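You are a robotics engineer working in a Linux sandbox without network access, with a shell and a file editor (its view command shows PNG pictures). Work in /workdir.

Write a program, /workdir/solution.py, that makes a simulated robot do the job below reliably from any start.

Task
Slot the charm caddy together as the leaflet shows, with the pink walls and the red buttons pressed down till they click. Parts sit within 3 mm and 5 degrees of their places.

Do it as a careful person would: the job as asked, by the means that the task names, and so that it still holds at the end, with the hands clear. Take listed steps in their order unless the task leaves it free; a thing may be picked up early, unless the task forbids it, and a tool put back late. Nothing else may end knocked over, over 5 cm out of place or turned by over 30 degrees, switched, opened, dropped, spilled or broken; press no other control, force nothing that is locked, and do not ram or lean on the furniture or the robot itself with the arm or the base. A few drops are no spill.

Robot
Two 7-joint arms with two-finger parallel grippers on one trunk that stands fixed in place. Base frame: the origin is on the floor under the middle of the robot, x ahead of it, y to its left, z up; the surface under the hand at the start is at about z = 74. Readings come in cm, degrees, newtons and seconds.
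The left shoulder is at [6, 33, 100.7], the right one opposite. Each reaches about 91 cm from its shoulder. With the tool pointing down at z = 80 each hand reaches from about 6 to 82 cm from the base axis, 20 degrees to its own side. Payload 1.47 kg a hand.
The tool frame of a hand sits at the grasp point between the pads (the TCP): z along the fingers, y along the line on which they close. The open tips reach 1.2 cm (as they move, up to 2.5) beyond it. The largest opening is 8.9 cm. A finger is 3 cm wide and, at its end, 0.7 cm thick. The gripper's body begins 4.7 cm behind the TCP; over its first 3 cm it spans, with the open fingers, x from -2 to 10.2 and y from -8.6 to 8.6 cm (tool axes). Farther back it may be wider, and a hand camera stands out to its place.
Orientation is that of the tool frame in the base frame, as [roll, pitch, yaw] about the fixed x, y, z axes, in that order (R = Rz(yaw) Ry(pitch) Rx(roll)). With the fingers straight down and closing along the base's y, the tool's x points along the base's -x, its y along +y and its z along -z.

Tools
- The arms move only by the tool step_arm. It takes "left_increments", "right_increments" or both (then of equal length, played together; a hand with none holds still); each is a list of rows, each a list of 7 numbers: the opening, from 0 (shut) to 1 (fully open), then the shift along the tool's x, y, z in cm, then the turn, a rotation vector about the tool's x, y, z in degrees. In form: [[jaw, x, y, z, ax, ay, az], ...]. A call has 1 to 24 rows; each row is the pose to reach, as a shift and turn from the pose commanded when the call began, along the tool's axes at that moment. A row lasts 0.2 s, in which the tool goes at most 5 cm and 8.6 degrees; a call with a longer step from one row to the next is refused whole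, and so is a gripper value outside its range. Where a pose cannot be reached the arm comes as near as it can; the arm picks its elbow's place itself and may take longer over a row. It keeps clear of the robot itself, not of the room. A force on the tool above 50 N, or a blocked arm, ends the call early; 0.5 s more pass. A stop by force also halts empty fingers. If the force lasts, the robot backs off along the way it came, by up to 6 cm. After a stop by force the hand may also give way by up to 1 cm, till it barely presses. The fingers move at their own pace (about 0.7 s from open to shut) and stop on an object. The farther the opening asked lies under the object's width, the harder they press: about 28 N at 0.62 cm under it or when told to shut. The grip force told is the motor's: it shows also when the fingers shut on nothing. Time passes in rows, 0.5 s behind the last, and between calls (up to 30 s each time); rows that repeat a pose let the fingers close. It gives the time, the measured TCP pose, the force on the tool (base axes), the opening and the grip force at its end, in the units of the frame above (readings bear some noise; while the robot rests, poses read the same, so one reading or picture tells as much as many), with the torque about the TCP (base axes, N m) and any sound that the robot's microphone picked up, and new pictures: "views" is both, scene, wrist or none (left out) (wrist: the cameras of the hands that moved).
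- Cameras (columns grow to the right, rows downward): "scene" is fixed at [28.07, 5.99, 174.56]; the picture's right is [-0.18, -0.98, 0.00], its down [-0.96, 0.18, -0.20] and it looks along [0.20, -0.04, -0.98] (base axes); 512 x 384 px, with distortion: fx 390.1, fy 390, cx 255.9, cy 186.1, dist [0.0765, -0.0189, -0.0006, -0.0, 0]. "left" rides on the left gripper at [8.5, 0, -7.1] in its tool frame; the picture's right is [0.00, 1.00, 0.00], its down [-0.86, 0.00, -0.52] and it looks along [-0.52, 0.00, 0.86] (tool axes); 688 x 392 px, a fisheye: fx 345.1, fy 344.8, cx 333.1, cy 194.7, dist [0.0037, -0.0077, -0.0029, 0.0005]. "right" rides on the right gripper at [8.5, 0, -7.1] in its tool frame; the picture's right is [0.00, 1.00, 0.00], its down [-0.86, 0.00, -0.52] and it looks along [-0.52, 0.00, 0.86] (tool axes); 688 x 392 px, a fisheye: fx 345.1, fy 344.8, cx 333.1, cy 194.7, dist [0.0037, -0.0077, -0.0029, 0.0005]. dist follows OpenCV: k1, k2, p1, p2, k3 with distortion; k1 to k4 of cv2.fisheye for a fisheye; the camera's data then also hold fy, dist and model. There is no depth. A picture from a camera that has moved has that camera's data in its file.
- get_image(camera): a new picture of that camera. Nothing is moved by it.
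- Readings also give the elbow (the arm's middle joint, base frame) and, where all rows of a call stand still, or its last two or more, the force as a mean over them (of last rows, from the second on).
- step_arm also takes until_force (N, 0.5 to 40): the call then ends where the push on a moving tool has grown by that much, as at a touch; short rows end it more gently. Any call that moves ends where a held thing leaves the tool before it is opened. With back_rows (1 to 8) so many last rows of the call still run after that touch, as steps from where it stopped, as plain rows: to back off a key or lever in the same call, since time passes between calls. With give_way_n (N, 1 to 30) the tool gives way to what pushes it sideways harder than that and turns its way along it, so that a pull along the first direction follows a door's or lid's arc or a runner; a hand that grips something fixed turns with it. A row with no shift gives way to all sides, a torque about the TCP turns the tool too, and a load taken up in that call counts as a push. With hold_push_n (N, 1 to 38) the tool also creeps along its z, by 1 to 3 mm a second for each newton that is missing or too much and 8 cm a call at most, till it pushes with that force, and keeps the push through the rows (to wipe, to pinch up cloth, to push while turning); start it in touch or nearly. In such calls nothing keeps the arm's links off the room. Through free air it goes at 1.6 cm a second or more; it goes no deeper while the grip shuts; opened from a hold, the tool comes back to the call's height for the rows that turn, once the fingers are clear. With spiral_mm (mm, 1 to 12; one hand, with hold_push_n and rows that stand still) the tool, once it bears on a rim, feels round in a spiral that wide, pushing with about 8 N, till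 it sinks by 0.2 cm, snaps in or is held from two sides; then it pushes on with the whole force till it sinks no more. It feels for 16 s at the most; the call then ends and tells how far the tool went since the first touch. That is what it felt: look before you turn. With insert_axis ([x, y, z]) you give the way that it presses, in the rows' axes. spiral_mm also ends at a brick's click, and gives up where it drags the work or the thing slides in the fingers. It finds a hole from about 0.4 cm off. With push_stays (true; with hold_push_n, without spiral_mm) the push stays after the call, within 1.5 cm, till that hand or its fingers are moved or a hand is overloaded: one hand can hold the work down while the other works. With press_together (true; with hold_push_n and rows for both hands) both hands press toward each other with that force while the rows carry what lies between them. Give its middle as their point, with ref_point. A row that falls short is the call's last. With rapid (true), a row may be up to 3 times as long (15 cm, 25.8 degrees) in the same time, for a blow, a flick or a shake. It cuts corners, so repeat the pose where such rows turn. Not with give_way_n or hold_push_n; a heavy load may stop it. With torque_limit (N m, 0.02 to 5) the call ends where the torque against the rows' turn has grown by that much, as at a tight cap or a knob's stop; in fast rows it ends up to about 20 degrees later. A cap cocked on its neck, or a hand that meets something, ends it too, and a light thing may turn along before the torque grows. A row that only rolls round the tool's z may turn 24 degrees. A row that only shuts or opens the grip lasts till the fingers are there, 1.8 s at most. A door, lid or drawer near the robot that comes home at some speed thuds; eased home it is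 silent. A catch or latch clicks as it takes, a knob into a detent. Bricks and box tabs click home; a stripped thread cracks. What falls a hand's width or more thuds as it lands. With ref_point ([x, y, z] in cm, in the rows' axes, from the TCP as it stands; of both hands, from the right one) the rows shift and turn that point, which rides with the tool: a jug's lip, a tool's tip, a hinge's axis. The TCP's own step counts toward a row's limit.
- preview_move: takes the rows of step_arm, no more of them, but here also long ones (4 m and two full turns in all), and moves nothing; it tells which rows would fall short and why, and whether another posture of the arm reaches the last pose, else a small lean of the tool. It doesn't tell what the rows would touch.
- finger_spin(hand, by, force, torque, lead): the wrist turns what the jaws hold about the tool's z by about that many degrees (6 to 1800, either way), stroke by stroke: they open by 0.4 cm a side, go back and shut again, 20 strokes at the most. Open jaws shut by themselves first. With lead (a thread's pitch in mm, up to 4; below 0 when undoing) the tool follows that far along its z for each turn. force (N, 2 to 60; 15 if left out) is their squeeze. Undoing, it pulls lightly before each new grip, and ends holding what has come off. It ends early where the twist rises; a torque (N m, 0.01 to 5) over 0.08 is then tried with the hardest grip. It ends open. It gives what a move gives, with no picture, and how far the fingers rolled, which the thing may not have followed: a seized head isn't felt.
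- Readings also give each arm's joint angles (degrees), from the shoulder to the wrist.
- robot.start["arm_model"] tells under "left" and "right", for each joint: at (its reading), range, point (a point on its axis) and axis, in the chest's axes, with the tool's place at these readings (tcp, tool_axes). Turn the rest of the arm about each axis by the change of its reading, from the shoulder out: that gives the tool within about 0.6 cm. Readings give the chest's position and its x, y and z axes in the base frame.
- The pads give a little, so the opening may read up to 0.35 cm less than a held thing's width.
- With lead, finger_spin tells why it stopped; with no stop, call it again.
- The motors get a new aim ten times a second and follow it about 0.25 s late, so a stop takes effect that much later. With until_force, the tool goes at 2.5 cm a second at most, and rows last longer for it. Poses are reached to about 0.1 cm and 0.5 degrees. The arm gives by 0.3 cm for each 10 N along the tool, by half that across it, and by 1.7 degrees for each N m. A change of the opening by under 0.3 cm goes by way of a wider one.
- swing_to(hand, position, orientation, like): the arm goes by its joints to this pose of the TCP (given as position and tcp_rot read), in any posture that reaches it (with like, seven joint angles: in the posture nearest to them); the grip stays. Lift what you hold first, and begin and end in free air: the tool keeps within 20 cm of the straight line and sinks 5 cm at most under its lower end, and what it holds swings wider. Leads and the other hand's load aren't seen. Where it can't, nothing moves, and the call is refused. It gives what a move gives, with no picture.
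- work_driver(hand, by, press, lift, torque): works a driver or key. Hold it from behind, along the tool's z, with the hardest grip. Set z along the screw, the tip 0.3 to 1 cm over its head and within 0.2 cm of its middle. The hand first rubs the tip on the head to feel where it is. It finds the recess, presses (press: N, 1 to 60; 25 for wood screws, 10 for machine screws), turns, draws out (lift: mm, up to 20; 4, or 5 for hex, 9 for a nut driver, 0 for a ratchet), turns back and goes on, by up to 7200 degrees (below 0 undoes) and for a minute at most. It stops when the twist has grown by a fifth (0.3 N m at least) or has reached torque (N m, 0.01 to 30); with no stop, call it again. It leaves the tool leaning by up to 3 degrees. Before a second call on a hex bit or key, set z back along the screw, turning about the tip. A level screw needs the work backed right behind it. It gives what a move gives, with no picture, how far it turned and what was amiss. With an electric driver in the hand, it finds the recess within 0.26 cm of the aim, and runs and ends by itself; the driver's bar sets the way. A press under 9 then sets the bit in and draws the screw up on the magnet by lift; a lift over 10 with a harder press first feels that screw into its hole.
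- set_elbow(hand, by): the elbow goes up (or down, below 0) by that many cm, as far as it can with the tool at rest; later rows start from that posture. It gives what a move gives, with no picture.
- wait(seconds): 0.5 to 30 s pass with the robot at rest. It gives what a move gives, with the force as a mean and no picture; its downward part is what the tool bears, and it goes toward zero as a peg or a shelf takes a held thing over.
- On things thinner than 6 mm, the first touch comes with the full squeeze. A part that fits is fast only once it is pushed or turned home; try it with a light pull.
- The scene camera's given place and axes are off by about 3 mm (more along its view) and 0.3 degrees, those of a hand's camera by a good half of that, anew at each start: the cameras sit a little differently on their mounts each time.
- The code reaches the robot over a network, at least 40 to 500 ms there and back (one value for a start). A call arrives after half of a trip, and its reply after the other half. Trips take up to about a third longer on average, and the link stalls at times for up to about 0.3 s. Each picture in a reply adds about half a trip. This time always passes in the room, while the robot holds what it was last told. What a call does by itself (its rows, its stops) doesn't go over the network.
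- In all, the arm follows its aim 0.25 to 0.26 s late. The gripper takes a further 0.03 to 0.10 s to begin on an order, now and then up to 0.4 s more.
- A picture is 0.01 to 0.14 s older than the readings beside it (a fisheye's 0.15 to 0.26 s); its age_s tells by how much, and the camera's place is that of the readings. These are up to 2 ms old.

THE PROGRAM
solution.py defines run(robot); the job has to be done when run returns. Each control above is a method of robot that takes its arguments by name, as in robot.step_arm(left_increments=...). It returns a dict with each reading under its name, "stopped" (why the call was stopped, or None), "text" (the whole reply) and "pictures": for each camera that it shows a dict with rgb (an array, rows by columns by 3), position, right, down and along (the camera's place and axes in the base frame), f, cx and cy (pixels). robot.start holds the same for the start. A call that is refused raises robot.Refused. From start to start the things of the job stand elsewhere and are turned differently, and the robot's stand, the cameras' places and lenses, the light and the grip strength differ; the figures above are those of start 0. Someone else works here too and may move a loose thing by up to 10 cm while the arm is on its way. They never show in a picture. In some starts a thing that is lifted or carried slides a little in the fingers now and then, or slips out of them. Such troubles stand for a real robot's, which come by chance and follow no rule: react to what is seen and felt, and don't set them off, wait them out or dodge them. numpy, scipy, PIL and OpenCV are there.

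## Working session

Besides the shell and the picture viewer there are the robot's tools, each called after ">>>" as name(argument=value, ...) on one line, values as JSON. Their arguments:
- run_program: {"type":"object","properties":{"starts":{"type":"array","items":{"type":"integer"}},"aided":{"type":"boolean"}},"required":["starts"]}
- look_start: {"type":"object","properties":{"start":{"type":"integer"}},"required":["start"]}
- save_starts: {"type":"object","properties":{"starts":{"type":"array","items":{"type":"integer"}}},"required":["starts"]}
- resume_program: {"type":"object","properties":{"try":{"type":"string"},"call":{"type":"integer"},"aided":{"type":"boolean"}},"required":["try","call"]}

Start 0 reads:
clock: 0.0
left_position: [48.57, 29.43, 100.34]
left_tcp_rot: [-180.0, 0.1, -179.9]
left_force: [-0.6, 0.4, 0.6]
left_moment: [-0.02, 0.03, -0.01]
left_finger_gap: 8.91
left_grip_force: 0.1
left_joint angles: [77.1, -23.7, -63.0, 120.1, -22.1, 72.4, -156.8]
left_elbow: [8.45, 43.47, 128.51]
right_position: [37.51, -11.27, 106.99]
right_tcp_rot: [180.0, 0.0, -180.0]
right_force: [-0.5, 0.0, 0.2]
right_moment: [-0.02, 0.04, 0.02]
right_finger_gap: 8.92
right_grip_force: 0.0
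right_joint angles: [47.8, -19.1, -11.0, 118.9, -3.6, 79.9, -142.0]
right_elbow: [3.5, -37.09, 130.16]
chest position: [0.01, -0.01, 100.69]
chest axes: [[1.0, 0.0004, 0.0], [-0.0004, 1.0, 0.0], [0.0, 0.0, 1.0]]
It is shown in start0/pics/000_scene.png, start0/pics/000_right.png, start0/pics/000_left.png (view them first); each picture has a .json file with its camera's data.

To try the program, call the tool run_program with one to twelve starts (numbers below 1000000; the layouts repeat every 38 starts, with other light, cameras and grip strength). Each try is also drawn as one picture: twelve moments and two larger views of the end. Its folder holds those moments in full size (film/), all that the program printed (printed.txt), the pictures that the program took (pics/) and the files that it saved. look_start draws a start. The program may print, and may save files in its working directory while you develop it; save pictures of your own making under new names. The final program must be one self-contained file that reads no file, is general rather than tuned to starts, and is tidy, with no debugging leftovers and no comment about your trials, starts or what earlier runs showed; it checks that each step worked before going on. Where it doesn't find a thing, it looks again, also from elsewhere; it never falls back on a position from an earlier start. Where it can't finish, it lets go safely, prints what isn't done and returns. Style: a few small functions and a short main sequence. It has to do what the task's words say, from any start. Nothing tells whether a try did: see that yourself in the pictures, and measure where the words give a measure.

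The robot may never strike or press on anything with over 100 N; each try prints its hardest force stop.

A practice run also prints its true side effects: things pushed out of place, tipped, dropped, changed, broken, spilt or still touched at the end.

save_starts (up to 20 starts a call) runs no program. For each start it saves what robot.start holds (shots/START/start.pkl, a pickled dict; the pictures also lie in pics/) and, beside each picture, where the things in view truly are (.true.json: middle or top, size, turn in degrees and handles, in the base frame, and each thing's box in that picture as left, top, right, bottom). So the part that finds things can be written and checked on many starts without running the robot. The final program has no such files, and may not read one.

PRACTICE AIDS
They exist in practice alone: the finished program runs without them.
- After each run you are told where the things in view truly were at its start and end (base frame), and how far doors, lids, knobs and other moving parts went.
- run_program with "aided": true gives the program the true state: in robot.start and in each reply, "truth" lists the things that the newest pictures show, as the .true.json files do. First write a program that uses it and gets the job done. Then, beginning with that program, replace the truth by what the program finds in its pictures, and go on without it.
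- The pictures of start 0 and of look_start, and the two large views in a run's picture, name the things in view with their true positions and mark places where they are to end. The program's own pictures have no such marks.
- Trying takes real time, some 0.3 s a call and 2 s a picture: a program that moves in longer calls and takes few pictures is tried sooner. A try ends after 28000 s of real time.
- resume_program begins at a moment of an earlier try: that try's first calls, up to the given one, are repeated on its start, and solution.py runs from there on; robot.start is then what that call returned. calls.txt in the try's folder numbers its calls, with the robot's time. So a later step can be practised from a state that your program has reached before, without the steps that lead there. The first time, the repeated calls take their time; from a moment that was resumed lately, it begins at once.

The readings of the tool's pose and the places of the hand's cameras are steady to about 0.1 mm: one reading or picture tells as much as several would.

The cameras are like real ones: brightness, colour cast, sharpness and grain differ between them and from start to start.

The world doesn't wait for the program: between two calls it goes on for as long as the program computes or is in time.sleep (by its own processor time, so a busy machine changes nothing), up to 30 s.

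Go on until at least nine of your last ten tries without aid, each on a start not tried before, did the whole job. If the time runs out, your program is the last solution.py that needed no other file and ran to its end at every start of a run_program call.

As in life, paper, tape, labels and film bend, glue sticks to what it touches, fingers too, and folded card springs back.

```bash
cd /workdir; ls -laR . | head -50; cat start0/pics/*.json; nproc; free -g
```

```text
.:
total 16
drwxr-xr-x  4 agent agent 4096 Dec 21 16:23 .
drwxr-xr-x 22 root  root  4096 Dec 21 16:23 ..
drwxr-xr-x  2 agent agent 4096 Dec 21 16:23 pics
drwxr-xr-x  3 agent agent 4096 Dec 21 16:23 start0

./pics:
total 8
drwxr-xr-x 2 agent agent 4096 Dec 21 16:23 .
drwxr-xr-x 4 agent agent 4096 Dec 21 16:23 ..

./start0:
total 12
drwxr-xr-x 3 agent agent 4096 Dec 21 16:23 .
drwxr-xr-x 4 agent agent 4096 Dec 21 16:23 ..
drwxr-xr-x 2 agent agent 4096 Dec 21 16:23 pics

./start0/pics:
total 968
drwxr-xr-x 2 agent agent   4096 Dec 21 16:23 .
drwxr-xr-x 3 agent agent   4096 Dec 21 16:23 ..
-rw-r--r-- 1 agent agent    268 Jan  1  1970 000_left.json
-rw-r--r-- 1 agent agent 345315 Jan  1  1970 000_left.png
-rw-r--r-- 1 agent agent    271 Jan  1  1970 000_right.json
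-rw-r--r-- 1 agent agent 347044 Jan  1  1970 000_right.png
-rw-r--r-- 1 agent agent    273 Jan  1  1970 000_scene.json
-rw-r--r-- 1 agent agent 274241 Jan  1  1970 000_scene.png
{"position": [40.08, 29.43, 107.43], "right": [0.0001, 1.0, -0.0002], "down": [0.8555, 0.0, 0.5179], "along": [0.5179, -0.0002, -0.8555], "f": 345.1, "cx": 333.1, "cy": 194.7, "fy": 344.8, "dist": [0.0037, -0.0077, -0.0029, 0.0005], "model": "fisheye", "age_s": 0.187}{"position": [28.92, -11.34, 114.0], "right": [0.0006, 1.0, -0.0008], "down": [0.8555, -0.0002, 0.5177], "along": [0.5177, -0.0009, -0.8555], "f": 345.1, "cx": 333.1, "cy": 194.7, "fy": 344.8, "dist": [0.0037, -0.0077, -0.0029, 0.0005], "model": "fisheye", "age_s": 0.19}{"position": [28.07, 5.99, 174.56], "right": [-0.1845, -0.9828, 0.0], "down": [-0.9621, 0.1807, -0.2044], "along": [0.2009, -0.0377, -0.9789], "f": 390.1, "cx": 255.9, "cy": 186.1, "fy": 390.0, "dist": [0.0765, -0.0189, -0.0006, -0.0, 0], "model": "radial", "age_s": 0.105}2
               total        used        free      shared  buff/cache   available
Mem:               3           0           3           0           0           3
Swap:              0           0           0
```

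View /workdir/start0/pics/000_scene.png

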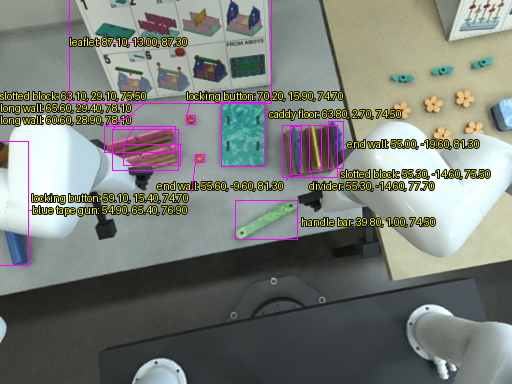

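View /workdir/start0/pics/000_right.png

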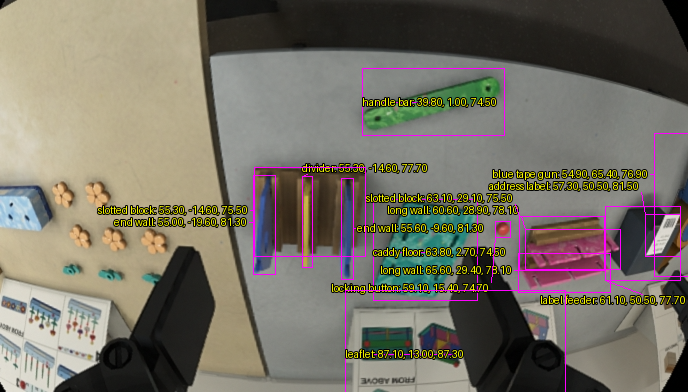

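View /workdir/start0/pics/000_left.png

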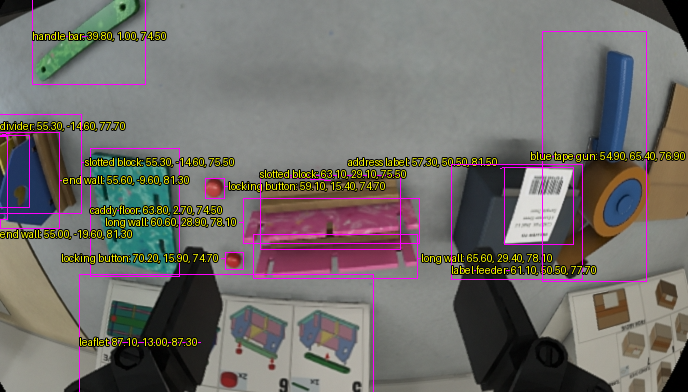

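>>> save_starts(starts=[0,1,2,3,4,5,6,7,8,9,10,11,12,13,14,15,16,17,18,19])

```text
shots/0: start.pkl, pics/000_scene.true.json, pics/000_right.true.json, pics/000_left.true.json
shots/1: start.pkl, pics/000_scene.true.json, pics/000_right.true.json, pics/000_left.true.json
shots/2: start.pkl, pics/000_scene.true.json, pics/000_right.true.json, pics/000_left.true.json
shots/3: start.pkl, pics/000_scene.true.json, pics/000_right.true.json, pics/000_left.true.json
shots/4: start.pkl, pics/000_scene.true.json, pics/000_right.true.json, pics/000_left.true.json
shots/5: start.pkl, pics/000_scene.true.json, pics/000_right.true.json, pics/000_left.true.json
shots/6: start.pkl, pics/000_scene.true.json, pics/000_right.true.json, pics/000_left.true.json
shots/7: start.pkl, pics/000_scene.true.json, pics/000_right.true.json, pics/000_left.true.json
shots/8: start.pkl, pics/000_scene.true.json, pics/000_right.true.json, pics/000_left.true.json
shots/9: start.pkl, pics/000_scene.true.json, pics/000_right.true.json, pics/000_left.true.json
shots/10: start.pkl, pics/000_scene.true.json, pics/000_right.true.json, pics/000_left.true.json
shots/11: start.pkl, pics/000_scene.true.json, pics/000_right.true.json, pics/000_left.true.json
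shots/12: start.pkl, pics/000_scene.true.json, pics/000_right.true.json, pics/000_left.true.json
shots/13: start.pkl, pics/000_scene.true.json, pics/000_right.true.json, pics/000_left.true.json
shots/14: start.pkl, pics/000_scene.true.json, pics/000_right.true.json, pics/000_left.true.json
shots/15: start.pkl, pics/000_scene.true.json, pics/000_right.true.json, pics/000_left.true.json
shots/16: start.pkl, pics/000_scene.true.json, pics/000_right.true.json, pics/000_left.true.json
shots/17: start.pkl, pics/000_scene.true.json, pics/000_right.true.json, pics/000_left.true.json
shots/18: start.pkl, pics/000_scene.true.json, pics/000_right.true.json, pics/000_left.true.json
shots/19: start.pkl, pics/000_scene.true.json, pics/000_right.true.json, pics/000_left.true.json
```

>>> save_starts(starts=[20,21,22,23,24,25,26,27,28,29,30,31,32,33,34,35,36,37])

```text
shots/20: start.pkl, pics/000_scene.true.json, pics/000_right.true.json, pics/000_left.true.json
shots/21: start.pkl, pics/000_scene.true.json, pics/000_right.true.json, pics/000_left.true.json
shots/22: start.pkl, pics/000_scene.true.json, pics/000_right.true.json, pics/000_left.true.json
shots/23: start.pkl, pics/000_scene.true.json, pics/000_right.true.json, pics/000_left.true.json
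shots/24: start.pkl, pics/000_scene.true.json, pics/000_right.true.json, pics/000_left.true.json
shots/25: start.pkl, pics/000_scene.true.json, pics/000_right.true.json, pics/000_left.true.json
shots/26: start.pkl, pics/000_scene.true.json, pics/000_right.true.json, pics/000_left.true.json
shots/27: start.pkl, pics/000_scene.true.json, pics/000_right.true.json, pics/000_left.true.json
shots/28: start.pkl, pics/000_scene.true.json, pics/000_right.true.json, pics/000_left.true.json
shots/29: start.pkl, pics/000_scene.true.json, pics/000_right.true.json, pics/000_left.true.json
shots/30: start.pkl, pics/000_scene.true.json, pics/000_right.true.json, pics/000_left.true.json
shots/31: start.pkl, pics/000_scene.true.json, pics/000_right.true.json, pics/000_left.true.json
shots/32: start.pkl, pics/000_scene.true.json, pics/000_right.true.json, pics/000_left.true.json
shots/33: start.pkl, pics/000_scene.true.json, pics/000_right.true.json, pics/000_left.true.json
shots/34: start.pkl, pics/000_scene.true.json, pics/000_right.true.json, pics/000_left.true.json
shots/35: start.pkl, pics/000_scene.true.json, pics/000_right.true.json, pics/000_left.true.json
shots/36: start.pkl, pics/000_scene.true.json, pics/000_right.true.json, pics/000_left.true.json
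shots/37: start.pkl, pics/000_scene.true.json, pics/000_right.true.json, pics/000_left.true.json
```

```bash
cd /workdir; ls -R shots/0; cat shots/0/pics/000_scene.true.json; echo; python3 -c "
import pickle
s=pickle.load(open('shots/0/start.pkl','rb'))
for k,v in s.items():
    if k=='pictures':
        for c,p in v.items(): print(c,{a:(b if a!='rgb' else b.shape) for a,b in p.items()})
    else: print(k,':',v)
"; python3 -c "import cv2,scipy,numpy,sys;print(cv2.__version__,scipy.__version__,numpy.__version__,sys.version)"; pip list 2>/dev/null
```

```text
shots/0:
pics
start.pkl

shots/0/pics:
000_left.json
000_left.png
000_left.true.json
000_right.json
000_right.png
000_right.true.json
000_scene.json
000_scene.png
000_scene.true.json
{"time_s": 0.0, "things": [{"name": "caddy floor", "centre": [63.8, 2.7, 74.5], "size": [18.0, 11.6, 1.0], "yaw": 169.0, "tilt": 0, "foot_top_z": [74.0, 75.0], "box": [221, 102, 265, 166]}, {"name": "divider", "centre": [55.3, -14.6, 77.7], "size": [0.6, 11.2, 5.0], "yaw": -93.0, "tilt": 0, "foot_top_z": [75.2, 80.2], "box": [309, 125, 321, 171]}, {"name": "end wall", "centre": [55.0, -19.6, 81.3], "size": [0.6, 11.2, 12.2], "yaw": -93.0, "tilt": 0, "foot_top_z": [75.2, 87.4], "box": [328, 121, 343, 168]}, {"name": "end wall", "centre": [55.6, -9.6, 81.3], "size": [0.6, 11.2, 12.2], "yaw": -93.0, "tilt": 0, "foot_top_z": [75.2, 87.4], "box": [290, 126, 301, 174]}, {"name": "handle bar", "centre": [39.8, 1.0, 74.5], "size": [17.6, 2.6, 1.0], "yaw": -72.0, "tilt": 0, "foot_top_z": [74.0, 75.0], "box": [235, 200, 297, 239]}, {"name": "long wall", "centre": [60.6, 28.9, 78.1], "size": [17.6, 0.6, 5.9], "yaw": -84.0, "tilt": 0, "foot_top_z": [75.2, 81.1], "box": [123, 144, 180, 165]}, {"name": "long wall", "centre": [65.6, 29.4, 78.1], "size":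 [17.6, 0.6, 5.9], "yaw": -84.0, "tilt": 0, "foot_top_z": [75.2, 81.1], "box": [104, 126, 175, 152]}, {"name": "locking button", "centre": [70.2, 15.9, 74.7], "size": [2.1, 2.1, 1.4], "yaw": 99.0, "tilt": 0, "foot_top_z": [74.0, 75.4], "box": [186, 115, 195, 124]}, {"name": "locking button", "centre": [59.1, 15.4, 74.7], "size": [2.1, 2.1, 1.4], "yaw": -84.0, "tilt": 0, "foot_top_z": [74.0, 75.4], "box": [195, 154, 204, 162]}, {"name": "slotted block", "centre": [63.1, 29.1, 75.5], "size": [15.0, 9.4, 3.0], "yaw": -84.0, "tilt": 0, "foot_top_z": [74.0, 77.0], "box": [112, 129, 178, 170]}, {"name": "address label", "centre": [57.3, 50.5, 81.5], "size": [6.0, 9.0, 0.0], "yaw": -90.0, "tilt": 0, "foot_top_z": [81.4, 81.6]}, {"name": "label feeder", "centre": [61.1, 50.5, 77.7], "size": [12.0, 11.8, 7.5], "yaw": -90.0, "tilt": 0, "foot_top_z": [74.0, 81.5]}, {"name": "slotted block", "centre": [55.3, -14.6, 75.5], "size": [12.0, 14.4, 3.0], "yaw": -3.0, "tilt": 0, "foot_top_z": [74.0, 77.0], "box": [282, 125, 337, 177]}, {"name": "blue tape gun", "centre": [54.9, 65.4, 76.9], "size": [30.7, 12.5, 5.8], "yaw": 10.0, "tilt": 0, "foot_top_z": [74.0, 79.8], "handles": [[46.0, 62.1, 76.9]], "box": [-14, 141, 28, 265]}, {"name": "leaflet", "centre": [87.1, 13.0, 87.3], "size": [42.0, 19.3, 26.5], "yaw": -93.0, "tilt": 0, "foot_top_z": [74.0, 100.5], "box": [69, -16, 271, 103]}]}
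stopped : None
text : clock: 0.0
left_position: [48.57, 29.43, 100.34]
left_tcp_rot: [-180.0, 0.1, -179.9]
left_force: [-0.6, 0.4, 0.6]
left_moment: [-0.02, 0.03, -0.01]
left_finger_gap: 8.91
left_grip_force: 0.1
left_joint angles: [77.1, -23.7, -63.0, 120.1, -22.1, 72.4, -156.8]
left_elbow: [8.45, 43.47, 128.51]
right_position: [37.51, -11.27, 106.99]
right_tcp_rot: [180.0, 0.0, -180.0]
right_force: [-0.5, 0.0, 0.2]
right_moment: [-0.02, 0.04, 0.02]
right_finger_gap: 8.92
right_grip_force: 0.0
right_joint angles: [47.8, -19.1, -11.0, 118.9, -3.6, 79.9, -142.0]
right_elbow: [3.5, -37.09, 130.16]
chest position: [0.01, -0.01, 100.69]
chest axes: [[1.0, 0.0004, 0.0], [-0.0004, 1.0, 0.0], [0.0, 0.0, 1.0]]
clock : 0.0
left_position : [48.57, 29.43, 100.34]
left_tcp_rot : [-180.0, 0.1, -179.9]
left_force : [-0.6, 0.4, 0.6]
left_moment : [-0.02, 0.03, -0.01]
left_finger_gap : 8.91
left_grip_force : 0.1
left_joint angles : [77.1, -23.7, -63.0, 120.1, -22.1, 72.4, -156.8]
left_elbow : [8.45, 43.47, 128.51]
right_position : [37.51, -11.27, 106.99]
right_tcp_rot : [180.0, 0.0, -180.0]
right_force : [-0.5, 0.0, 0.2]
right_moment : [-0.02, 0.04, 0.02]
right_finger_gap : 8.92
right_grip_force : 0.0
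right_joint angles : [47.8, -19.1, -11.0, 118.9, -3.6, 79.9, -142.0]
right_elbow : [3.5, -37.09, 130.16]
chest position : [0.01, -0.01, 100.69]
chest axes : [[1.0, 0.0004, 0.0], [-0.0004, 1.0, 0.0], [0.0, 0.0, 1.0]]
scene {'position': array([ 28.07,   5.99, 174.56]), 'right': array([-0.1845, -0.9828,  0.    ]), 'down': array([-0.9621,  0.1807, -0.2044]), 'along': array([ 0.2009, -0.0377, -0.9789]), 'f': 390.1, 'cx': 255.9, 'cy': 186.1, 'fy': 390.0, 'dist': array([ 0.0765, -0.0189, -0.0006, -0.    ,  0.    ]), 'model': 'radial', 'age_s': 0.105, 'rgb': (384, 512, 3)}
right {'position': array([ 28.92, -11.34, 114.  ]), 'right': array([ 6.e-04,  1.e+00, -8.e-04]), 'down': array([ 8.555e-01, -2.000e-04,  5.177e-01]), 'along': array([ 0.5177, -0.0009, -0.8555]), 'f': 345.1, 'cx': 333.1, 'cy': 194.7, 'fy': 344.8, 'dist': array([ 0.0037, -0.0077, -0.0029,  0.0005]), 'model': 'fisheye', 'age_s': 0.19, 'rgb': (392, 688, 3)}
left {'position': array([ 40.08,  29.43, 107.43]), 'right': array([ 1.e-04,  1.e+00, -2.e-04]), 'down': array([0.8555, 0.    , 0.5179]), 'along': array([ 5.179e-01, -2.000e-04, -8.555e-01]), 'f': 345.1, 'cx': 333.1, 'cy': 194.7, 'fy': 344.8, 'dist': array([ 0.0037, -0.0077, -0.0029,  0.0005]), 'model': 'fisheye', 'age_s': 0.187, 'rgb': (392, 688, 3)}
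arm_model : {'left': {'at': [77.1, -23.74, -62.98, 120.12, -22.12, 72.43, -156.75], 'range': [[-175.0, 175.0], [-116.0, 118.0], [-175.0, 175.0], [-3.0, 181.0], [-175.0, 175.0], [-95.0, 178.0], [-175.0, 175.0]], 'point': [[6.0, 33.0, 0.0], [6.0, 33.0, 0.0], [3.37, 44.5, 26.82], [8.41, 43.41, 27.78], [41.57, 32.38, 24.32], [41.57, 32.38, 24.32], [48.56, 29.39, 14.62]], 'axis': [[0.0, 0.0, -1.0], [0.9748, 0.2232, 0.0], [0.0898, -0.3924, -0.9154], [0.2608, 0.8963, -0.3586], [-0.8765, 0.3755, 0.3011], [0.394, 0.9191, 0.0006], [-0.0009, -0.0003, 1.0]], 'slides': [False, False, False, False, False, False, False], 'tcp': [48.58, 29.39, -0.36], 'tool_axes': [[-1.0, -0.0008, -0.0009], [-0.0008, 1.0, 0.0003], [0.0009, 0.0003, -1.0]]}, 'right': {'at': [47.81, -19.1, -11.03, 118.9, -3.65, 79.89, -142.01], 'range': [[-175.0, 175.0], [-116.0, 118.0], [-175.0, 175.0], [-3.0, 181.0], [-175.0, 175.0], [-95.0, 178.0], [-175.0, 175.0]], 'point': [[6.0, -33.0, 0.0], [6.0, -33.0, 0.0], [-0.44, -40.1, 27.69], [3.58, -37.17, 29.37], [31.52, -15.96, 30.97], [31.52, -15.96, 30.97], [37.5, -11.28, 21.27]], 'axis': [[0.0, 0.0, 1.0], [-0.7409, 0.6716, 0.0], [-0.2197, -0.2424, 0.945], [-0.6058, 0.7932, 0.0626], [0.7756, 0.6063, -0.1757], [-0.6158, 0.7879, 0.0], [0.0, -0.0001, -1.0]], 'slides': [False, False, False, False, False, False, False], 'tcp': [37.5, -11.28, 6.29], 'tool_axes': [[-1.0, -0.0004, 0.0], [-0.0004, 1.0, -0.0001], [0.0, -0.0001, -1.0]]}}
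4.12.0 1.16.1 2.3.5 3.13.15 (main, Aug  5 2026, 12:25:43) [GCC 15.3.0]
```

```bash
cd /workdir; mkdir -p v; cat > mont.py <<'E'
import sys,cv2,numpy as np
def mont(files,out,cols,scale=1.0):
    ims=[cv2.imread(f) if isinstance(f,str) else f for f in files]
    ims=[cv2.resize(i,None,fx=scale,fy=scale,interpolation=cv2.INTER_CUBIC if scale>1 else cv2.INTER_AREA) for i in ims]
    h=max(i.shape[0] for i in ims);w=max(i.shape[1] for i in ims)
    rows=(len(ims)+cols-1)//cols
    M=np.zeros((rows*h,cols*w,3),np.uint8)
    for k,i in enumerate(ims):
        r,c=divmod(k,cols);M[r*h:r*h+i.shape[0],c*w:c*w+i.shape[1]]=i
    cv2.imwrite(out,M)
if __name__=='__main__':
    mont(sys.argv[4:],sys.argv[1],int(sys.argv[2]),float(sys.argv[3]))
E
python3 mont.py v/a.png 3 1 shots/{0,1,2,3,4,5,6,7,8}/pics/000_scene.png
python3 mont.py v/b.png 1 3 shots/0/pics/000_scene.png
python3 - <<'E'
import json,pickle
for s in range(38):
    t=json.load(open(f'shots/{s}/pics/000_scene.true.json'))['things']
    st=pickle.load(open(f'shots/{s}/start.pkl','rb'))
    print(s,st['left_position'],st['right_position'],st['pictures']['scene']['position'])
    for x in t:
        print('    ',x['name'],x['centre'],x['size'],x['yaw'])
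    if s>3: break
E
```

```text
0 [48.57, 29.43, 100.34] [37.51, -11.27, 106.99] [ 28.07   5.99 174.56]
     caddy floor [63.8, 2.7, 74.5] [18.0, 11.6, 1.0] 169.0
     divider [55.3, -14.6, 77.7] [0.6, 11.2, 5.0] -93.0
     end wall [55.0, -19.6, 81.3] [0.6, 11.2, 12.2] -93.0
     end wall [55.6, -9.6, 81.3] [0.6, 11.2, 12.2] -93.0
     handle bar [39.8, 1.0, 74.5] [17.6, 2.6, 1.0] -72.0
     long wall [60.6, 28.9, 78.1] [17.6, 0.6, 5.9] -84.0
     long wall [65.6, 29.4, 78.1] [17.6, 0.6, 5.9] -84.0
     locking button [70.2, 15.9, 74.7] [2.1, 2.1, 1.4] 99.0
     locking button [59.1, 15.4, 74.7] [2.1, 2.1, 1.4] -84.0
     slotted block [63.1, 29.1, 75.5] [15.0, 9.4, 3.0] -84.0
     address label [57.3, 50.5, 81.5] [6.0, 9.0, 0.0] -90.0
     label feeder [61.1, 50.5, 77.7] [12.0, 11.8, 7.5] -90.0
     slotted block [55.3, -14.6, 75.5] [12.0, 14.4, 3.0] -3.0
     blue tape gun [54.9, 65.4, 76.9] [30.7, 12.5, 5.8] 10.0
     leaflet [87.1, 13.0, 87.3] [42.0, 19.3, 26.5] -93.0
1 [41.56, 20.36, 105.3] [58.58, -25.8, 99.61] [ 39.47   3.95 176.2 ]
     caddy floor [69.3, 4.5, 74.5] [18.0, 11.6, 1.0] 117.0
     divider [70.5, -18.8, 77.7] [0.6, 11.2, 5.0] -67.0
     end wall [72.5, -23.4, 81.3] [0.6, 11.2, 12.2] -67.0
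     end wall [68.5, -14.2, 81.3] [0.6, 11.2, 12.2] -67.0
     handle bar [49.5, 20.1, 74.5] [17.6, 2.6, 1.0] -94.0
     long wall [62.8, 28.0, 78.1] [17.6, 0.6, 5.9] -73.0
     long wall [67.6, 29.5, 78.1] [17.6, 0.6, 5.9] -73.0
     locking button [44.7, -4.7, 74.7] [2.1, 2.1, 1.4] 43.0
     locking button [56.3, -22.8, 74.7] [2.1, 2.1, 1.4] -144.0
     slotted block [70.5, -18.8, 75.5] [12.0, 14.4, 3.0] 23.0
     flower head [67.2, -45.5, 74.6] [4.9, 4.8, 1.2] -28.0
     leaf collar [76.0, -48.0, 74.7] [6.2, 2.0, 1.4] -106.0
     flower head [58.2, -53.9, 74.6] [4.9, 4.8, 1.2] 3.0
     flower head [67.1, -54.2, 74.6] [4.9, 4.8, 1.2] -90.0
     slotted block [65.2, 28.8, 75.5] [15.0, 9.4, 3.0] -73.0
     address label [62.3, 45.5, 81.5] [6.0, 9.0, 0.0] -90.0
2 [40.89, 21.62, 107.76] [38.92, -55.83, 107.08] [ 35.14 -22.75 185.59]
     caddy floor [62.4, 3.9, 74.5] [18.0, 11.6, 1.0] -32.0
     divider [67.5, -19.2, 77.7] [0.6, 11.2, 5.0] -73.0
     end wall [69.0, -23.9, 81.3] [0.6, 11.2, 12.2] -73.0
     end wall [66.1, -14.4, 81.3] [0.6, 11.2, 12.2] -73.0
     handle bar [49.8, 28.8, 74.5] [17.6, 2.6, 1.0] -82.0
     long wall [61.9, 25.1, 78.1] [17.6, 0.6, 5.9] -66.0
     long wall [66.5, 27.1, 78.1] [17.6, 0.6, 5.9] -66.0
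     locking button [46.2, -23.2, 74.7] [2.1, 2.1, 1.4] -111.0
     locking button [45.7, 11.5, 74.7] [2.1, 2.1, 1.4] 88.0
     flower head [58.2, -53.9, 74.6] [4.9, 4.8, 1.2] 3.0
     flower head [58.2, -62.6, 74.6] [4.9, 4.8, 1.2] -59.0
     slotted block [64.2, 26.1, 75.5] [15.0, 9.4, 3.0] -66.0
     address label [62.3, 45.5, 81.5] [6.0, 9.0, 0.0] -90.0
     flower head [67.1, -54.2, 74.6] [4.9, 4.8, 1.2] -90.0
     flower head [67.2, -62.3, 74.6] [4.9, 4.8, 1.2] 34.0
     flower head [67.2, -45.5, 74.6] [4.9, 4.8, 1.2] -28.0
3 [45.94, 28.62, 105.92] [44.39, -13.1, 101.14] [  1.42  -5.69 202.95]
     caddy floor [61.2, 1.8, 74.5] [18.0, 11.6, 1.0] 96.0
     divider [48.3, -18.6, 77.7] [0.6, 11.2, 5.0] -77.0
     end wall [49.5, -23.4, 81.3] [0.6, 11.2, 12.2] -77.0
     end wall [47.2, -13.7, 81.3] [0.6, 11.2, 12.2] -77.0
     handle bar [42.1, 23.4, 74.5] [17.6, 2.6, 1.0] 108.0
     long wall [56.5, 29.2, 78.1] [17.6, 0.6, 5.9] -124.0
     long wall [60.7, 26.4, 78.1] [17.6, 0.6, 5.9] -124.0
     locking button [49.1, 2.9, 74.7] [2.1, 2.1, 1.4] -22.0
     locking button [45.3, -5.4, 74.7] [2.1, 2.1, 1.4] 34.0
     slotted block [48.3, -18.6, 75.5] [12.0, 14.4, 3.0] 13.0
     address label [57.3, 45.5, 81.5] [6.0, 9.0, 0.0] -90.0
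     slotted block [58.6, 27.8, 75.5] [15.0, 9.4, 3.0] -124.0
     label feeder [61.1, 45.5, 77.7] [12.0, 11.8, 7.5] -90.0
4 [44.16, 13.86, 104.55] [41.01, -21.46, 108.32] [ 37.6  -11.21 172.16]
     caddy floor [59.9, 3.0, 74.5] [18.0, 11.6, 1.0] -99.0
     divider [59.1, -21.0, 77.7] [0.6, 11.2, 5.0] -94.0
     end wall [58.7, -25.9, 81.3] [0.6, 11.2, 12.2] -94.0
     end wall [59.4, -16.0, 81.3] [0.6, 11.2, 12.2] -94.0
     handle bar [43.2, 15.8, 74.5] [17.6, 2.6, 1.0] -92.0
     long wall [62.8, 28.7, 78.1] [17.6, 0.6, 5.9] -121.0
     long wall [67.0, 26.1, 78.1] [17.6, 0.6, 5.9] -121.0
     locking button [46.9, 0.6, 74.7] [2.1, 2.1, 1.4] -19.0
     locking button [48.4, -24.3, 74.7] [2.1, 2.1, 1.4] 141.0
     slotted block [59.1, -21.0, 75.5] [12.0, 14.4, 3.0] -4.0
     slotted block [64.9, 27.4, 75.5] [15.0, 9.4, 3.0] -121.0
     address label [57.3, 45.5, 81.5] [6.0, 9.0, 0.0] -90.0
     label feeder [61.1, 45.5, 77.7] [12.0, 11.8, 7.5] -90.0
```

View /workdir/v/a.png

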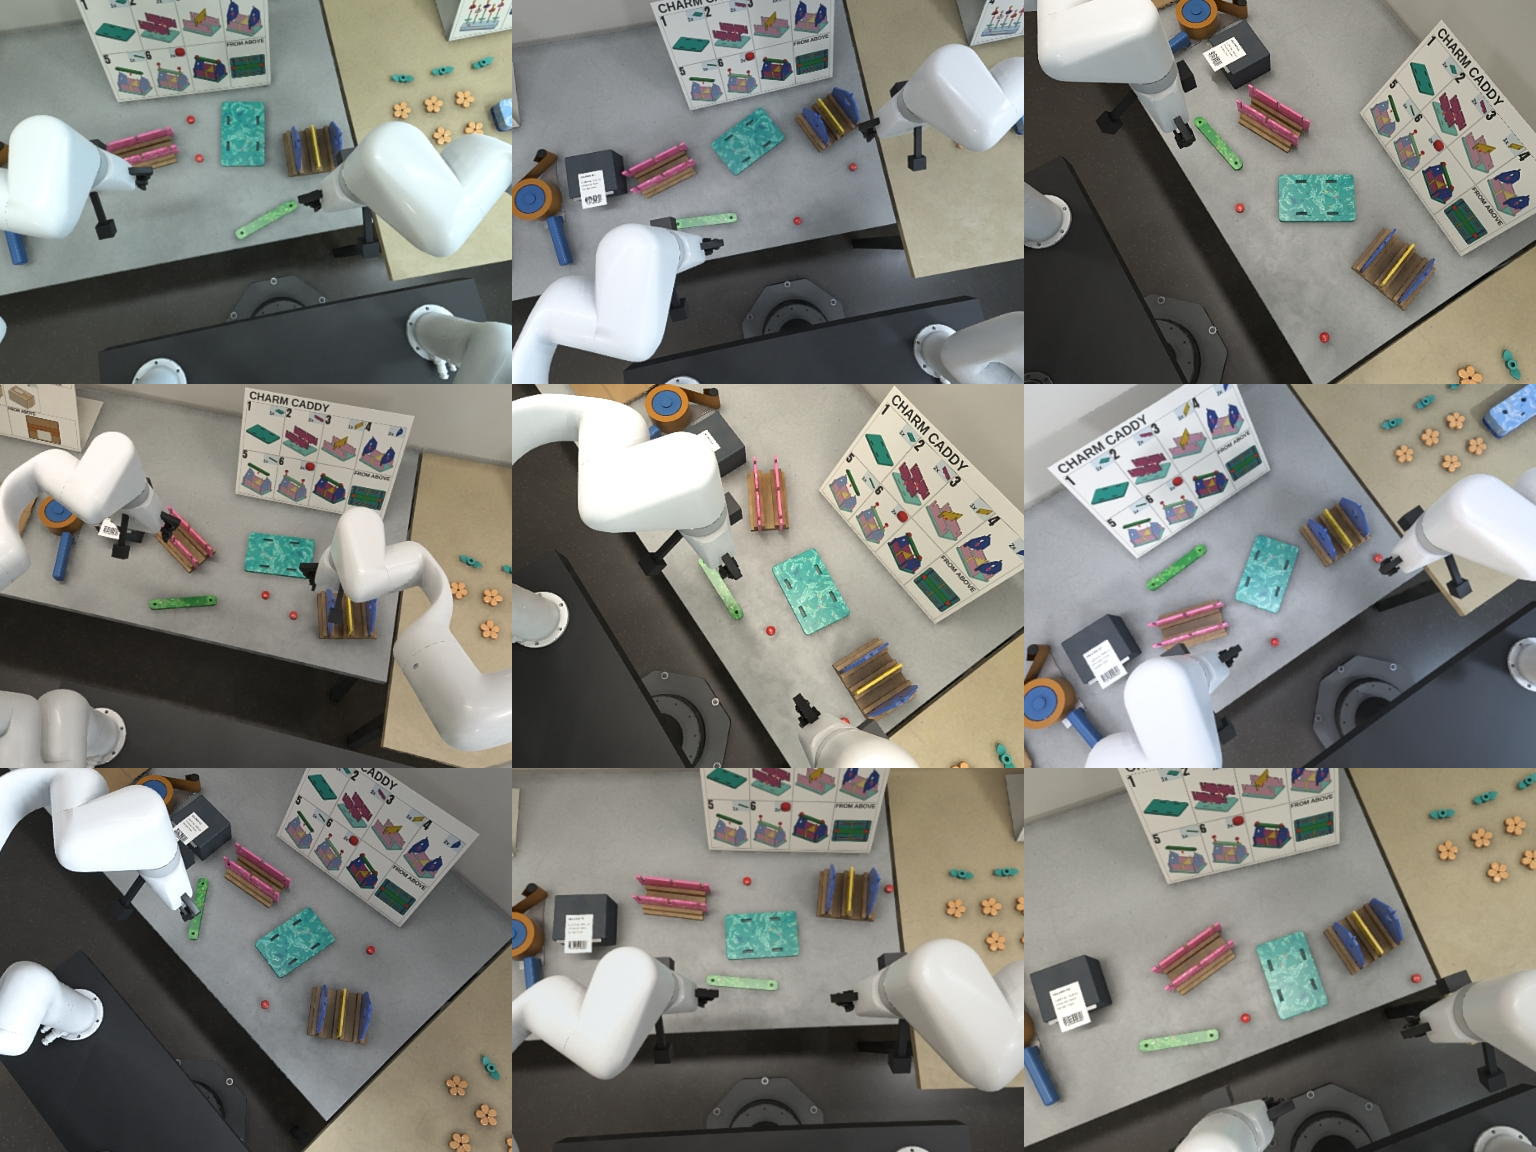

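View /workdir/v/b.png

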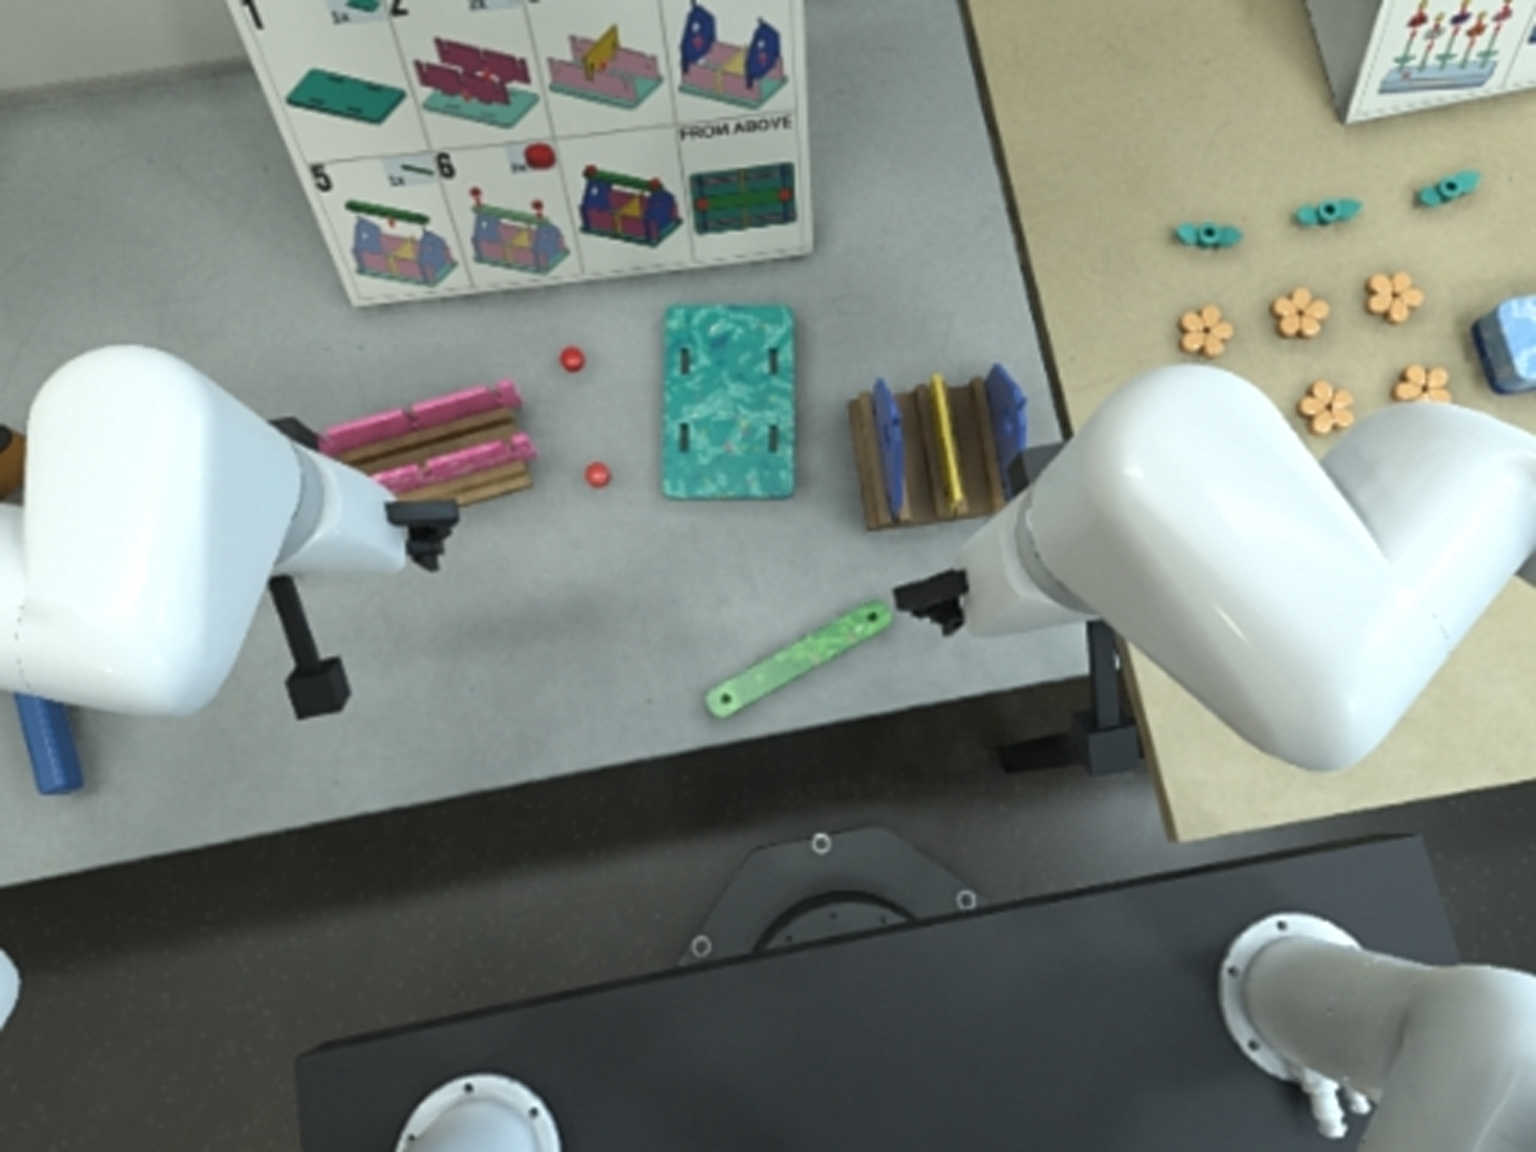

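```bash
cd /workdir; python3 - <<'E'
import json,pickle
for s in range(38):
    T={}
    for c in ['scene','left','right']:
        for x in json.load(open(f'shots/{s}/pics/000_{c}.true.json'))['things']:
            T[(x['name'],tuple(x['centre']))]=x
    g=lambda n:' '.join('(%.0f,%.0f%s)'%(x['centre'][0],x['centre'][1],'' if 'button' in n else ',%d'%x['yaw']) for k,x in T.items() if k[0]==n)
    print(s,'F',g('caddy floor'),'B',g('slotted block'),'H',g('handle bar'),'b',g('locking button'),'L',g('leaflet'),'lf',g('label feeder'), [x['foot_top_z'] for k,x in T.items() if k[0]=='caddy floor'],[x['size'] for k,x in T.items() if k[0]=='caddy floor'])
E
```

```text
0 F (64,3,169) B (63,29,-84) (55,-15,-3) H (40,1,-72) b (70,16) (59,15) L (87,13,-93) lf (61,50,-90) [[74.0, 75.0]] [[18.0, 11.6, 1.0]]
1 F (69,4,117) B (70,-19,23) (65,29,-73) H (50,20,-94) b (45,-5) (56,-23) L  lf  [[74.0, 75.0]] [[18.0, 11.6, 1.0]]
2 F (62,4,-32) B (64,26,-66) H (50,29,-82) b (46,-23) (46,12) L  lf  [[74.0, 75.0]] [[18.0, 11.6, 1.0]]
3 F (61,2,96) B (48,-19,13) (59,28,-124) H (42,23,108) b (49,3) (45,-5) L  lf (61,46,-90) [[74.0, 75.0]] [[18.0, 11.6, 1.0]]
4 F (60,3,-99) B (59,-21,-4) (65,27,-121) H (43,16,-92) b (47,1) (48,-24) L  lf (61,46,-90) [[74.0, 75.0]] [[18.0, 11.6, 1.0]]
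5 F (60,8,-53) B (60,31,-107) (59,-12,0) H (75,26,94) b (45,16) (48,-18) L  lf (66,50,-90) [[74.0, 75.0]] [[18.0, 11.6, 1.0]]
6 F (59,11,-7) B  H (46,35,40) b (72,-4) (42,4) L  lf  [[74.0, 75.0]] [[18.0, 11.6, 1.0]]
7 F (62,-2,-89) B (72,20,-99) (72,-24,-8) H (50,4,83) b (77,2) (73,-35) L  lf (66,40,-90) [[74.0, 75.0]] [[18.0, 11.6, 1.0]]
8 F (58,-5,-2) B (60,-24,12) H (53,23,78) b (52,8) (47,-32) L  lf  [[74.0, 75.0]] [[18.0, 11.6, 1.0]]
9 F (60,5,-61) B (66,-15,-3) H (64,19,0) b (46,5) (47,-17) L  lf (66,50,-90) [[74.0, 75.0]] [[18.0, 11.6, 1.0]]
10 F (70,-6,-68) B (69,-27,17) H (58,17,121) b (50,2) (57,1) L  lf  [[74.0, 75.0]] [[18.0, 11.6, 1.0]]
11 F (66,9,89) B (50,22,-116) (57,-16,-8) H (48,1,-32) b (44,-23) (38,11) L  lf (61,50,-90) [[74.0, 75.0]] [[18.0, 11.6, 1.0]]
12 F (64,12,-90) B (72,32,-87) H (55,29,-20) b (47,14) (76,14) L  lf (66,56,-90) [[74.0, 75.0]] [[18.0, 11.6, 1.0]]
13 F (59,7,-90) B (61,31,-91) H (43,2,118) b (48,-23) (72,9) L  lf  [[74.0, 75.0]] [[18.0, 11.6, 1.0]]
14 F (62,-0,-98) B (66,20,-113) (64,-25,8) H (45,4,-142) b (38,-12) (43,-10) L  lf (61,40,-90) [[74.0, 75.0]] [[18.0, 11.6, 1.0]]
15 F (64,8,120) B (62,31,-80) H (48,33,114) b (44,-4) (80,-20) L  lf (66,50,-90) [[74.0, 75.0]] [[18.0, 11.6, 1.0]]
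16 F (62,-7,-71) B (67,-30,-1) (64,15,-86) H (46,-6,-68) b (43,-26) (46,-34) L  lf  [[74.0, 75.0]] [[18.0, 11.6, 1.0]]
17 F (66,2,-179) B (64,22,-94) (71,-22,0) H (47,21,113) b (48,-22) (51,1) L  lf (66,40,-90) [[74.0, 75.0]] [[18.0, 11.6, 1.0]]
18 F (56,12,18) B (50,-11,-9) (54,32,-101) H (39,14,-111) b (62,-20) (39,-2) L (82,12,-93) lf  [[74.0, 75.0]] [[18.0, 11.6, 1.0]]
19 F (66,6,-109) B (66,28,-87) H (52,29,67) b (53,-14) (52,3) L  lf (66,46,-90) [[74.0, 75.0]] [[18.0, 11.6, 1.0]]
20 F (60,4,-10) B (54,-14,13) (60,32,-99) H (51,22,84) b (36,-4) (80,-13) L  lf (61,50,-90) [[74.0, 75.0]] [[18.0, 11.6, 1.0]]
21 F (55,-4,94) B (58,-24,5) (61,18,-62) H (41,15,31) b (66,-12) (44,-8) L  lf  [[74.0, 75.0]] [[18.0, 11.6, 1.0]]
22 F (73,9,-36) B (70,-16,-4) H (50,4,90) b (57,2) (58,-16) L  lf  [[74.0, 75.0]] [[18.0, 11.6, 1.0]]
23 F (63,1,84) B (60,21,-60) H (44,4,-101) b (50,-6) (52,-33) L  lf (61,40,-90) [[74.0, 75.0]] [[18.0, 11.6, 1.0]]
24 F (51,8,-92) B (60,-16,21) (66,22,-93) H (51,26,140) b (65,-4) (64,4) L  lf (61,46,-90) [[74.0, 75.0]] [[18.0, 11.6, 1.0]]
25 F (65,14,2) B  H (48,37,-34) b (48,21) (55,-12) L  lf  [[74.0, 75.0]] [[18.0, 11.6, 1.0]]
26 F (65,14,-94) B  H (50,19,-91) b (43,1) (54,6) L  lf  [[74.0, 75.0]] [[18.0, 11.6, 1.0]]
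27 F (74,-6,79) B (54,-19,-7) (69,24,-85) H (51,33,141) b (47,3) (46,-2) L  lf (66,46,-90) [[74.0, 75.0]] [[18.0, 11.6, 1.0]]
28 F (65,17,118) B  H (48,31,62) b (50,-8) (45,15) L  lf  [[74.0, 75.0]] [[18.0, 11.6, 1.0]]
29 F (58,-6,20) B (64,19,-86) (62,-25,-14) H (48,17,-102) b (56,12) (38,-13) L  lf (61,40,-90) [[74.0, 75.0]] [[18.0, 11.6, 1.0]]
30 F (68,1,178) B (53,20,-64) (56,-16,-4) H (42,-1,93) b (48,5) (54,-1) L  lf (66,40,-90) [[74.0, 75.0]] [[18.0, 11.6, 1.0]]
31 F (66,-4,-13) B (73,-22,-38) (76,17,-108) H (63,24,70) b (62,9) (53,-15) L  lf  [[74.0, 75.0]] [[18.0, 11.6, 1.0]]
32 F (52,1,-98) B (53,-19,-1) (57,25,-76) H (42,25,133) b (65,-26) (76,-21) L  lf  [[74.0, 75.0]] [[18.0, 11.6, 1.0]]
33 F (67,1,-75) B (51,22,-107) (60,-25,3) H (46,6,165) b (46,-5) (48,-25) L  lf (61,40,-90) [[74.0, 75.0]] [[18.0, 11.6, 1.0]]
34 F (60,13,161) B (57,-6,11) (62,36,-58) H (51,42,91) b (43,8) (47,-4) L  lf  [[74.0, 75.0]] [[18.0, 11.6, 1.0]]
35 F (62,7,-38) B (61,-16,-1) (60,32,-126) H (43,29,62) b (39,-7) (45,11) L  lf (61,50,-90) [[74.0, 75.0]] [[18.0, 11.6, 1.0]]
36 F (68,-10,-78) B (70,17,-88) H (57,16,-116) b (57,3) (55,-16) L  lf (71,36,-90) [[74.0, 75.0]] [[18.0, 11.6, 1.0]]
37 F (58,8,-86) B (61,28,-92) (64,-14,23) H (44,15,-67) b (41,-8) (38,-18) L  lf (61,50,-90) [[74.0, 75.0]] [[18.0, 11.6, 1.0]]
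```

>>> look_start(start=7)

```text
clock: 0.0
left_position: [43.97, 14.49, 99.96]
left_tcp_rot: [180.0, 0.0, -180.0]
left_force: [-0.9, 0.0, 0.6]
left_moment: [-0.02, 0.03, 0.0]
left_finger_gap: 8.89
left_grip_force: 0.1
left_joint angles: [78.1, -15.5, -47.4, 122.1, -12.2, 69.0, -143.8]
left_elbow: [8.84, 38.01, 129.74]
right_position: [41.65, -20.2, 107.56]
right_tcp_rot: [-180.0, 0.0, 180.0]
right_force: [-1.1, -0.3, 0.7]
right_moment: [-0.03, 0.03, 0.04]
right_finger_gap: 8.87
right_grip_force: 0.1
right_joint angles: [80.3, -31.4, -45.8, 117.6, -22.0, 85.7, -139.3]
right_elbow: [7.74, -45.39, 127.46]
chest position: [0.01, -0.01, 100.7]
chest axes: [[1.0, 0.0004, 0.0], [-0.0004, 1.0, 0.0], [0.0, 0.0, 1.0]]
pictures: runs/003_start7/pics/000_scene.png, runs/003_start7/pics/000_right.png, runs/003_start7/pics/000_left.png
```

```bash
cd /workdir; python3 mont.py v/a.png 2 1.3 shots/{7,13,26,37,4,19}/pics/000_left.png;  python3 mont.py v/b.png 2 1.3 shots/{7,13,26,37,4,19}/pics/000_right.png
```

```text
(no output)
```

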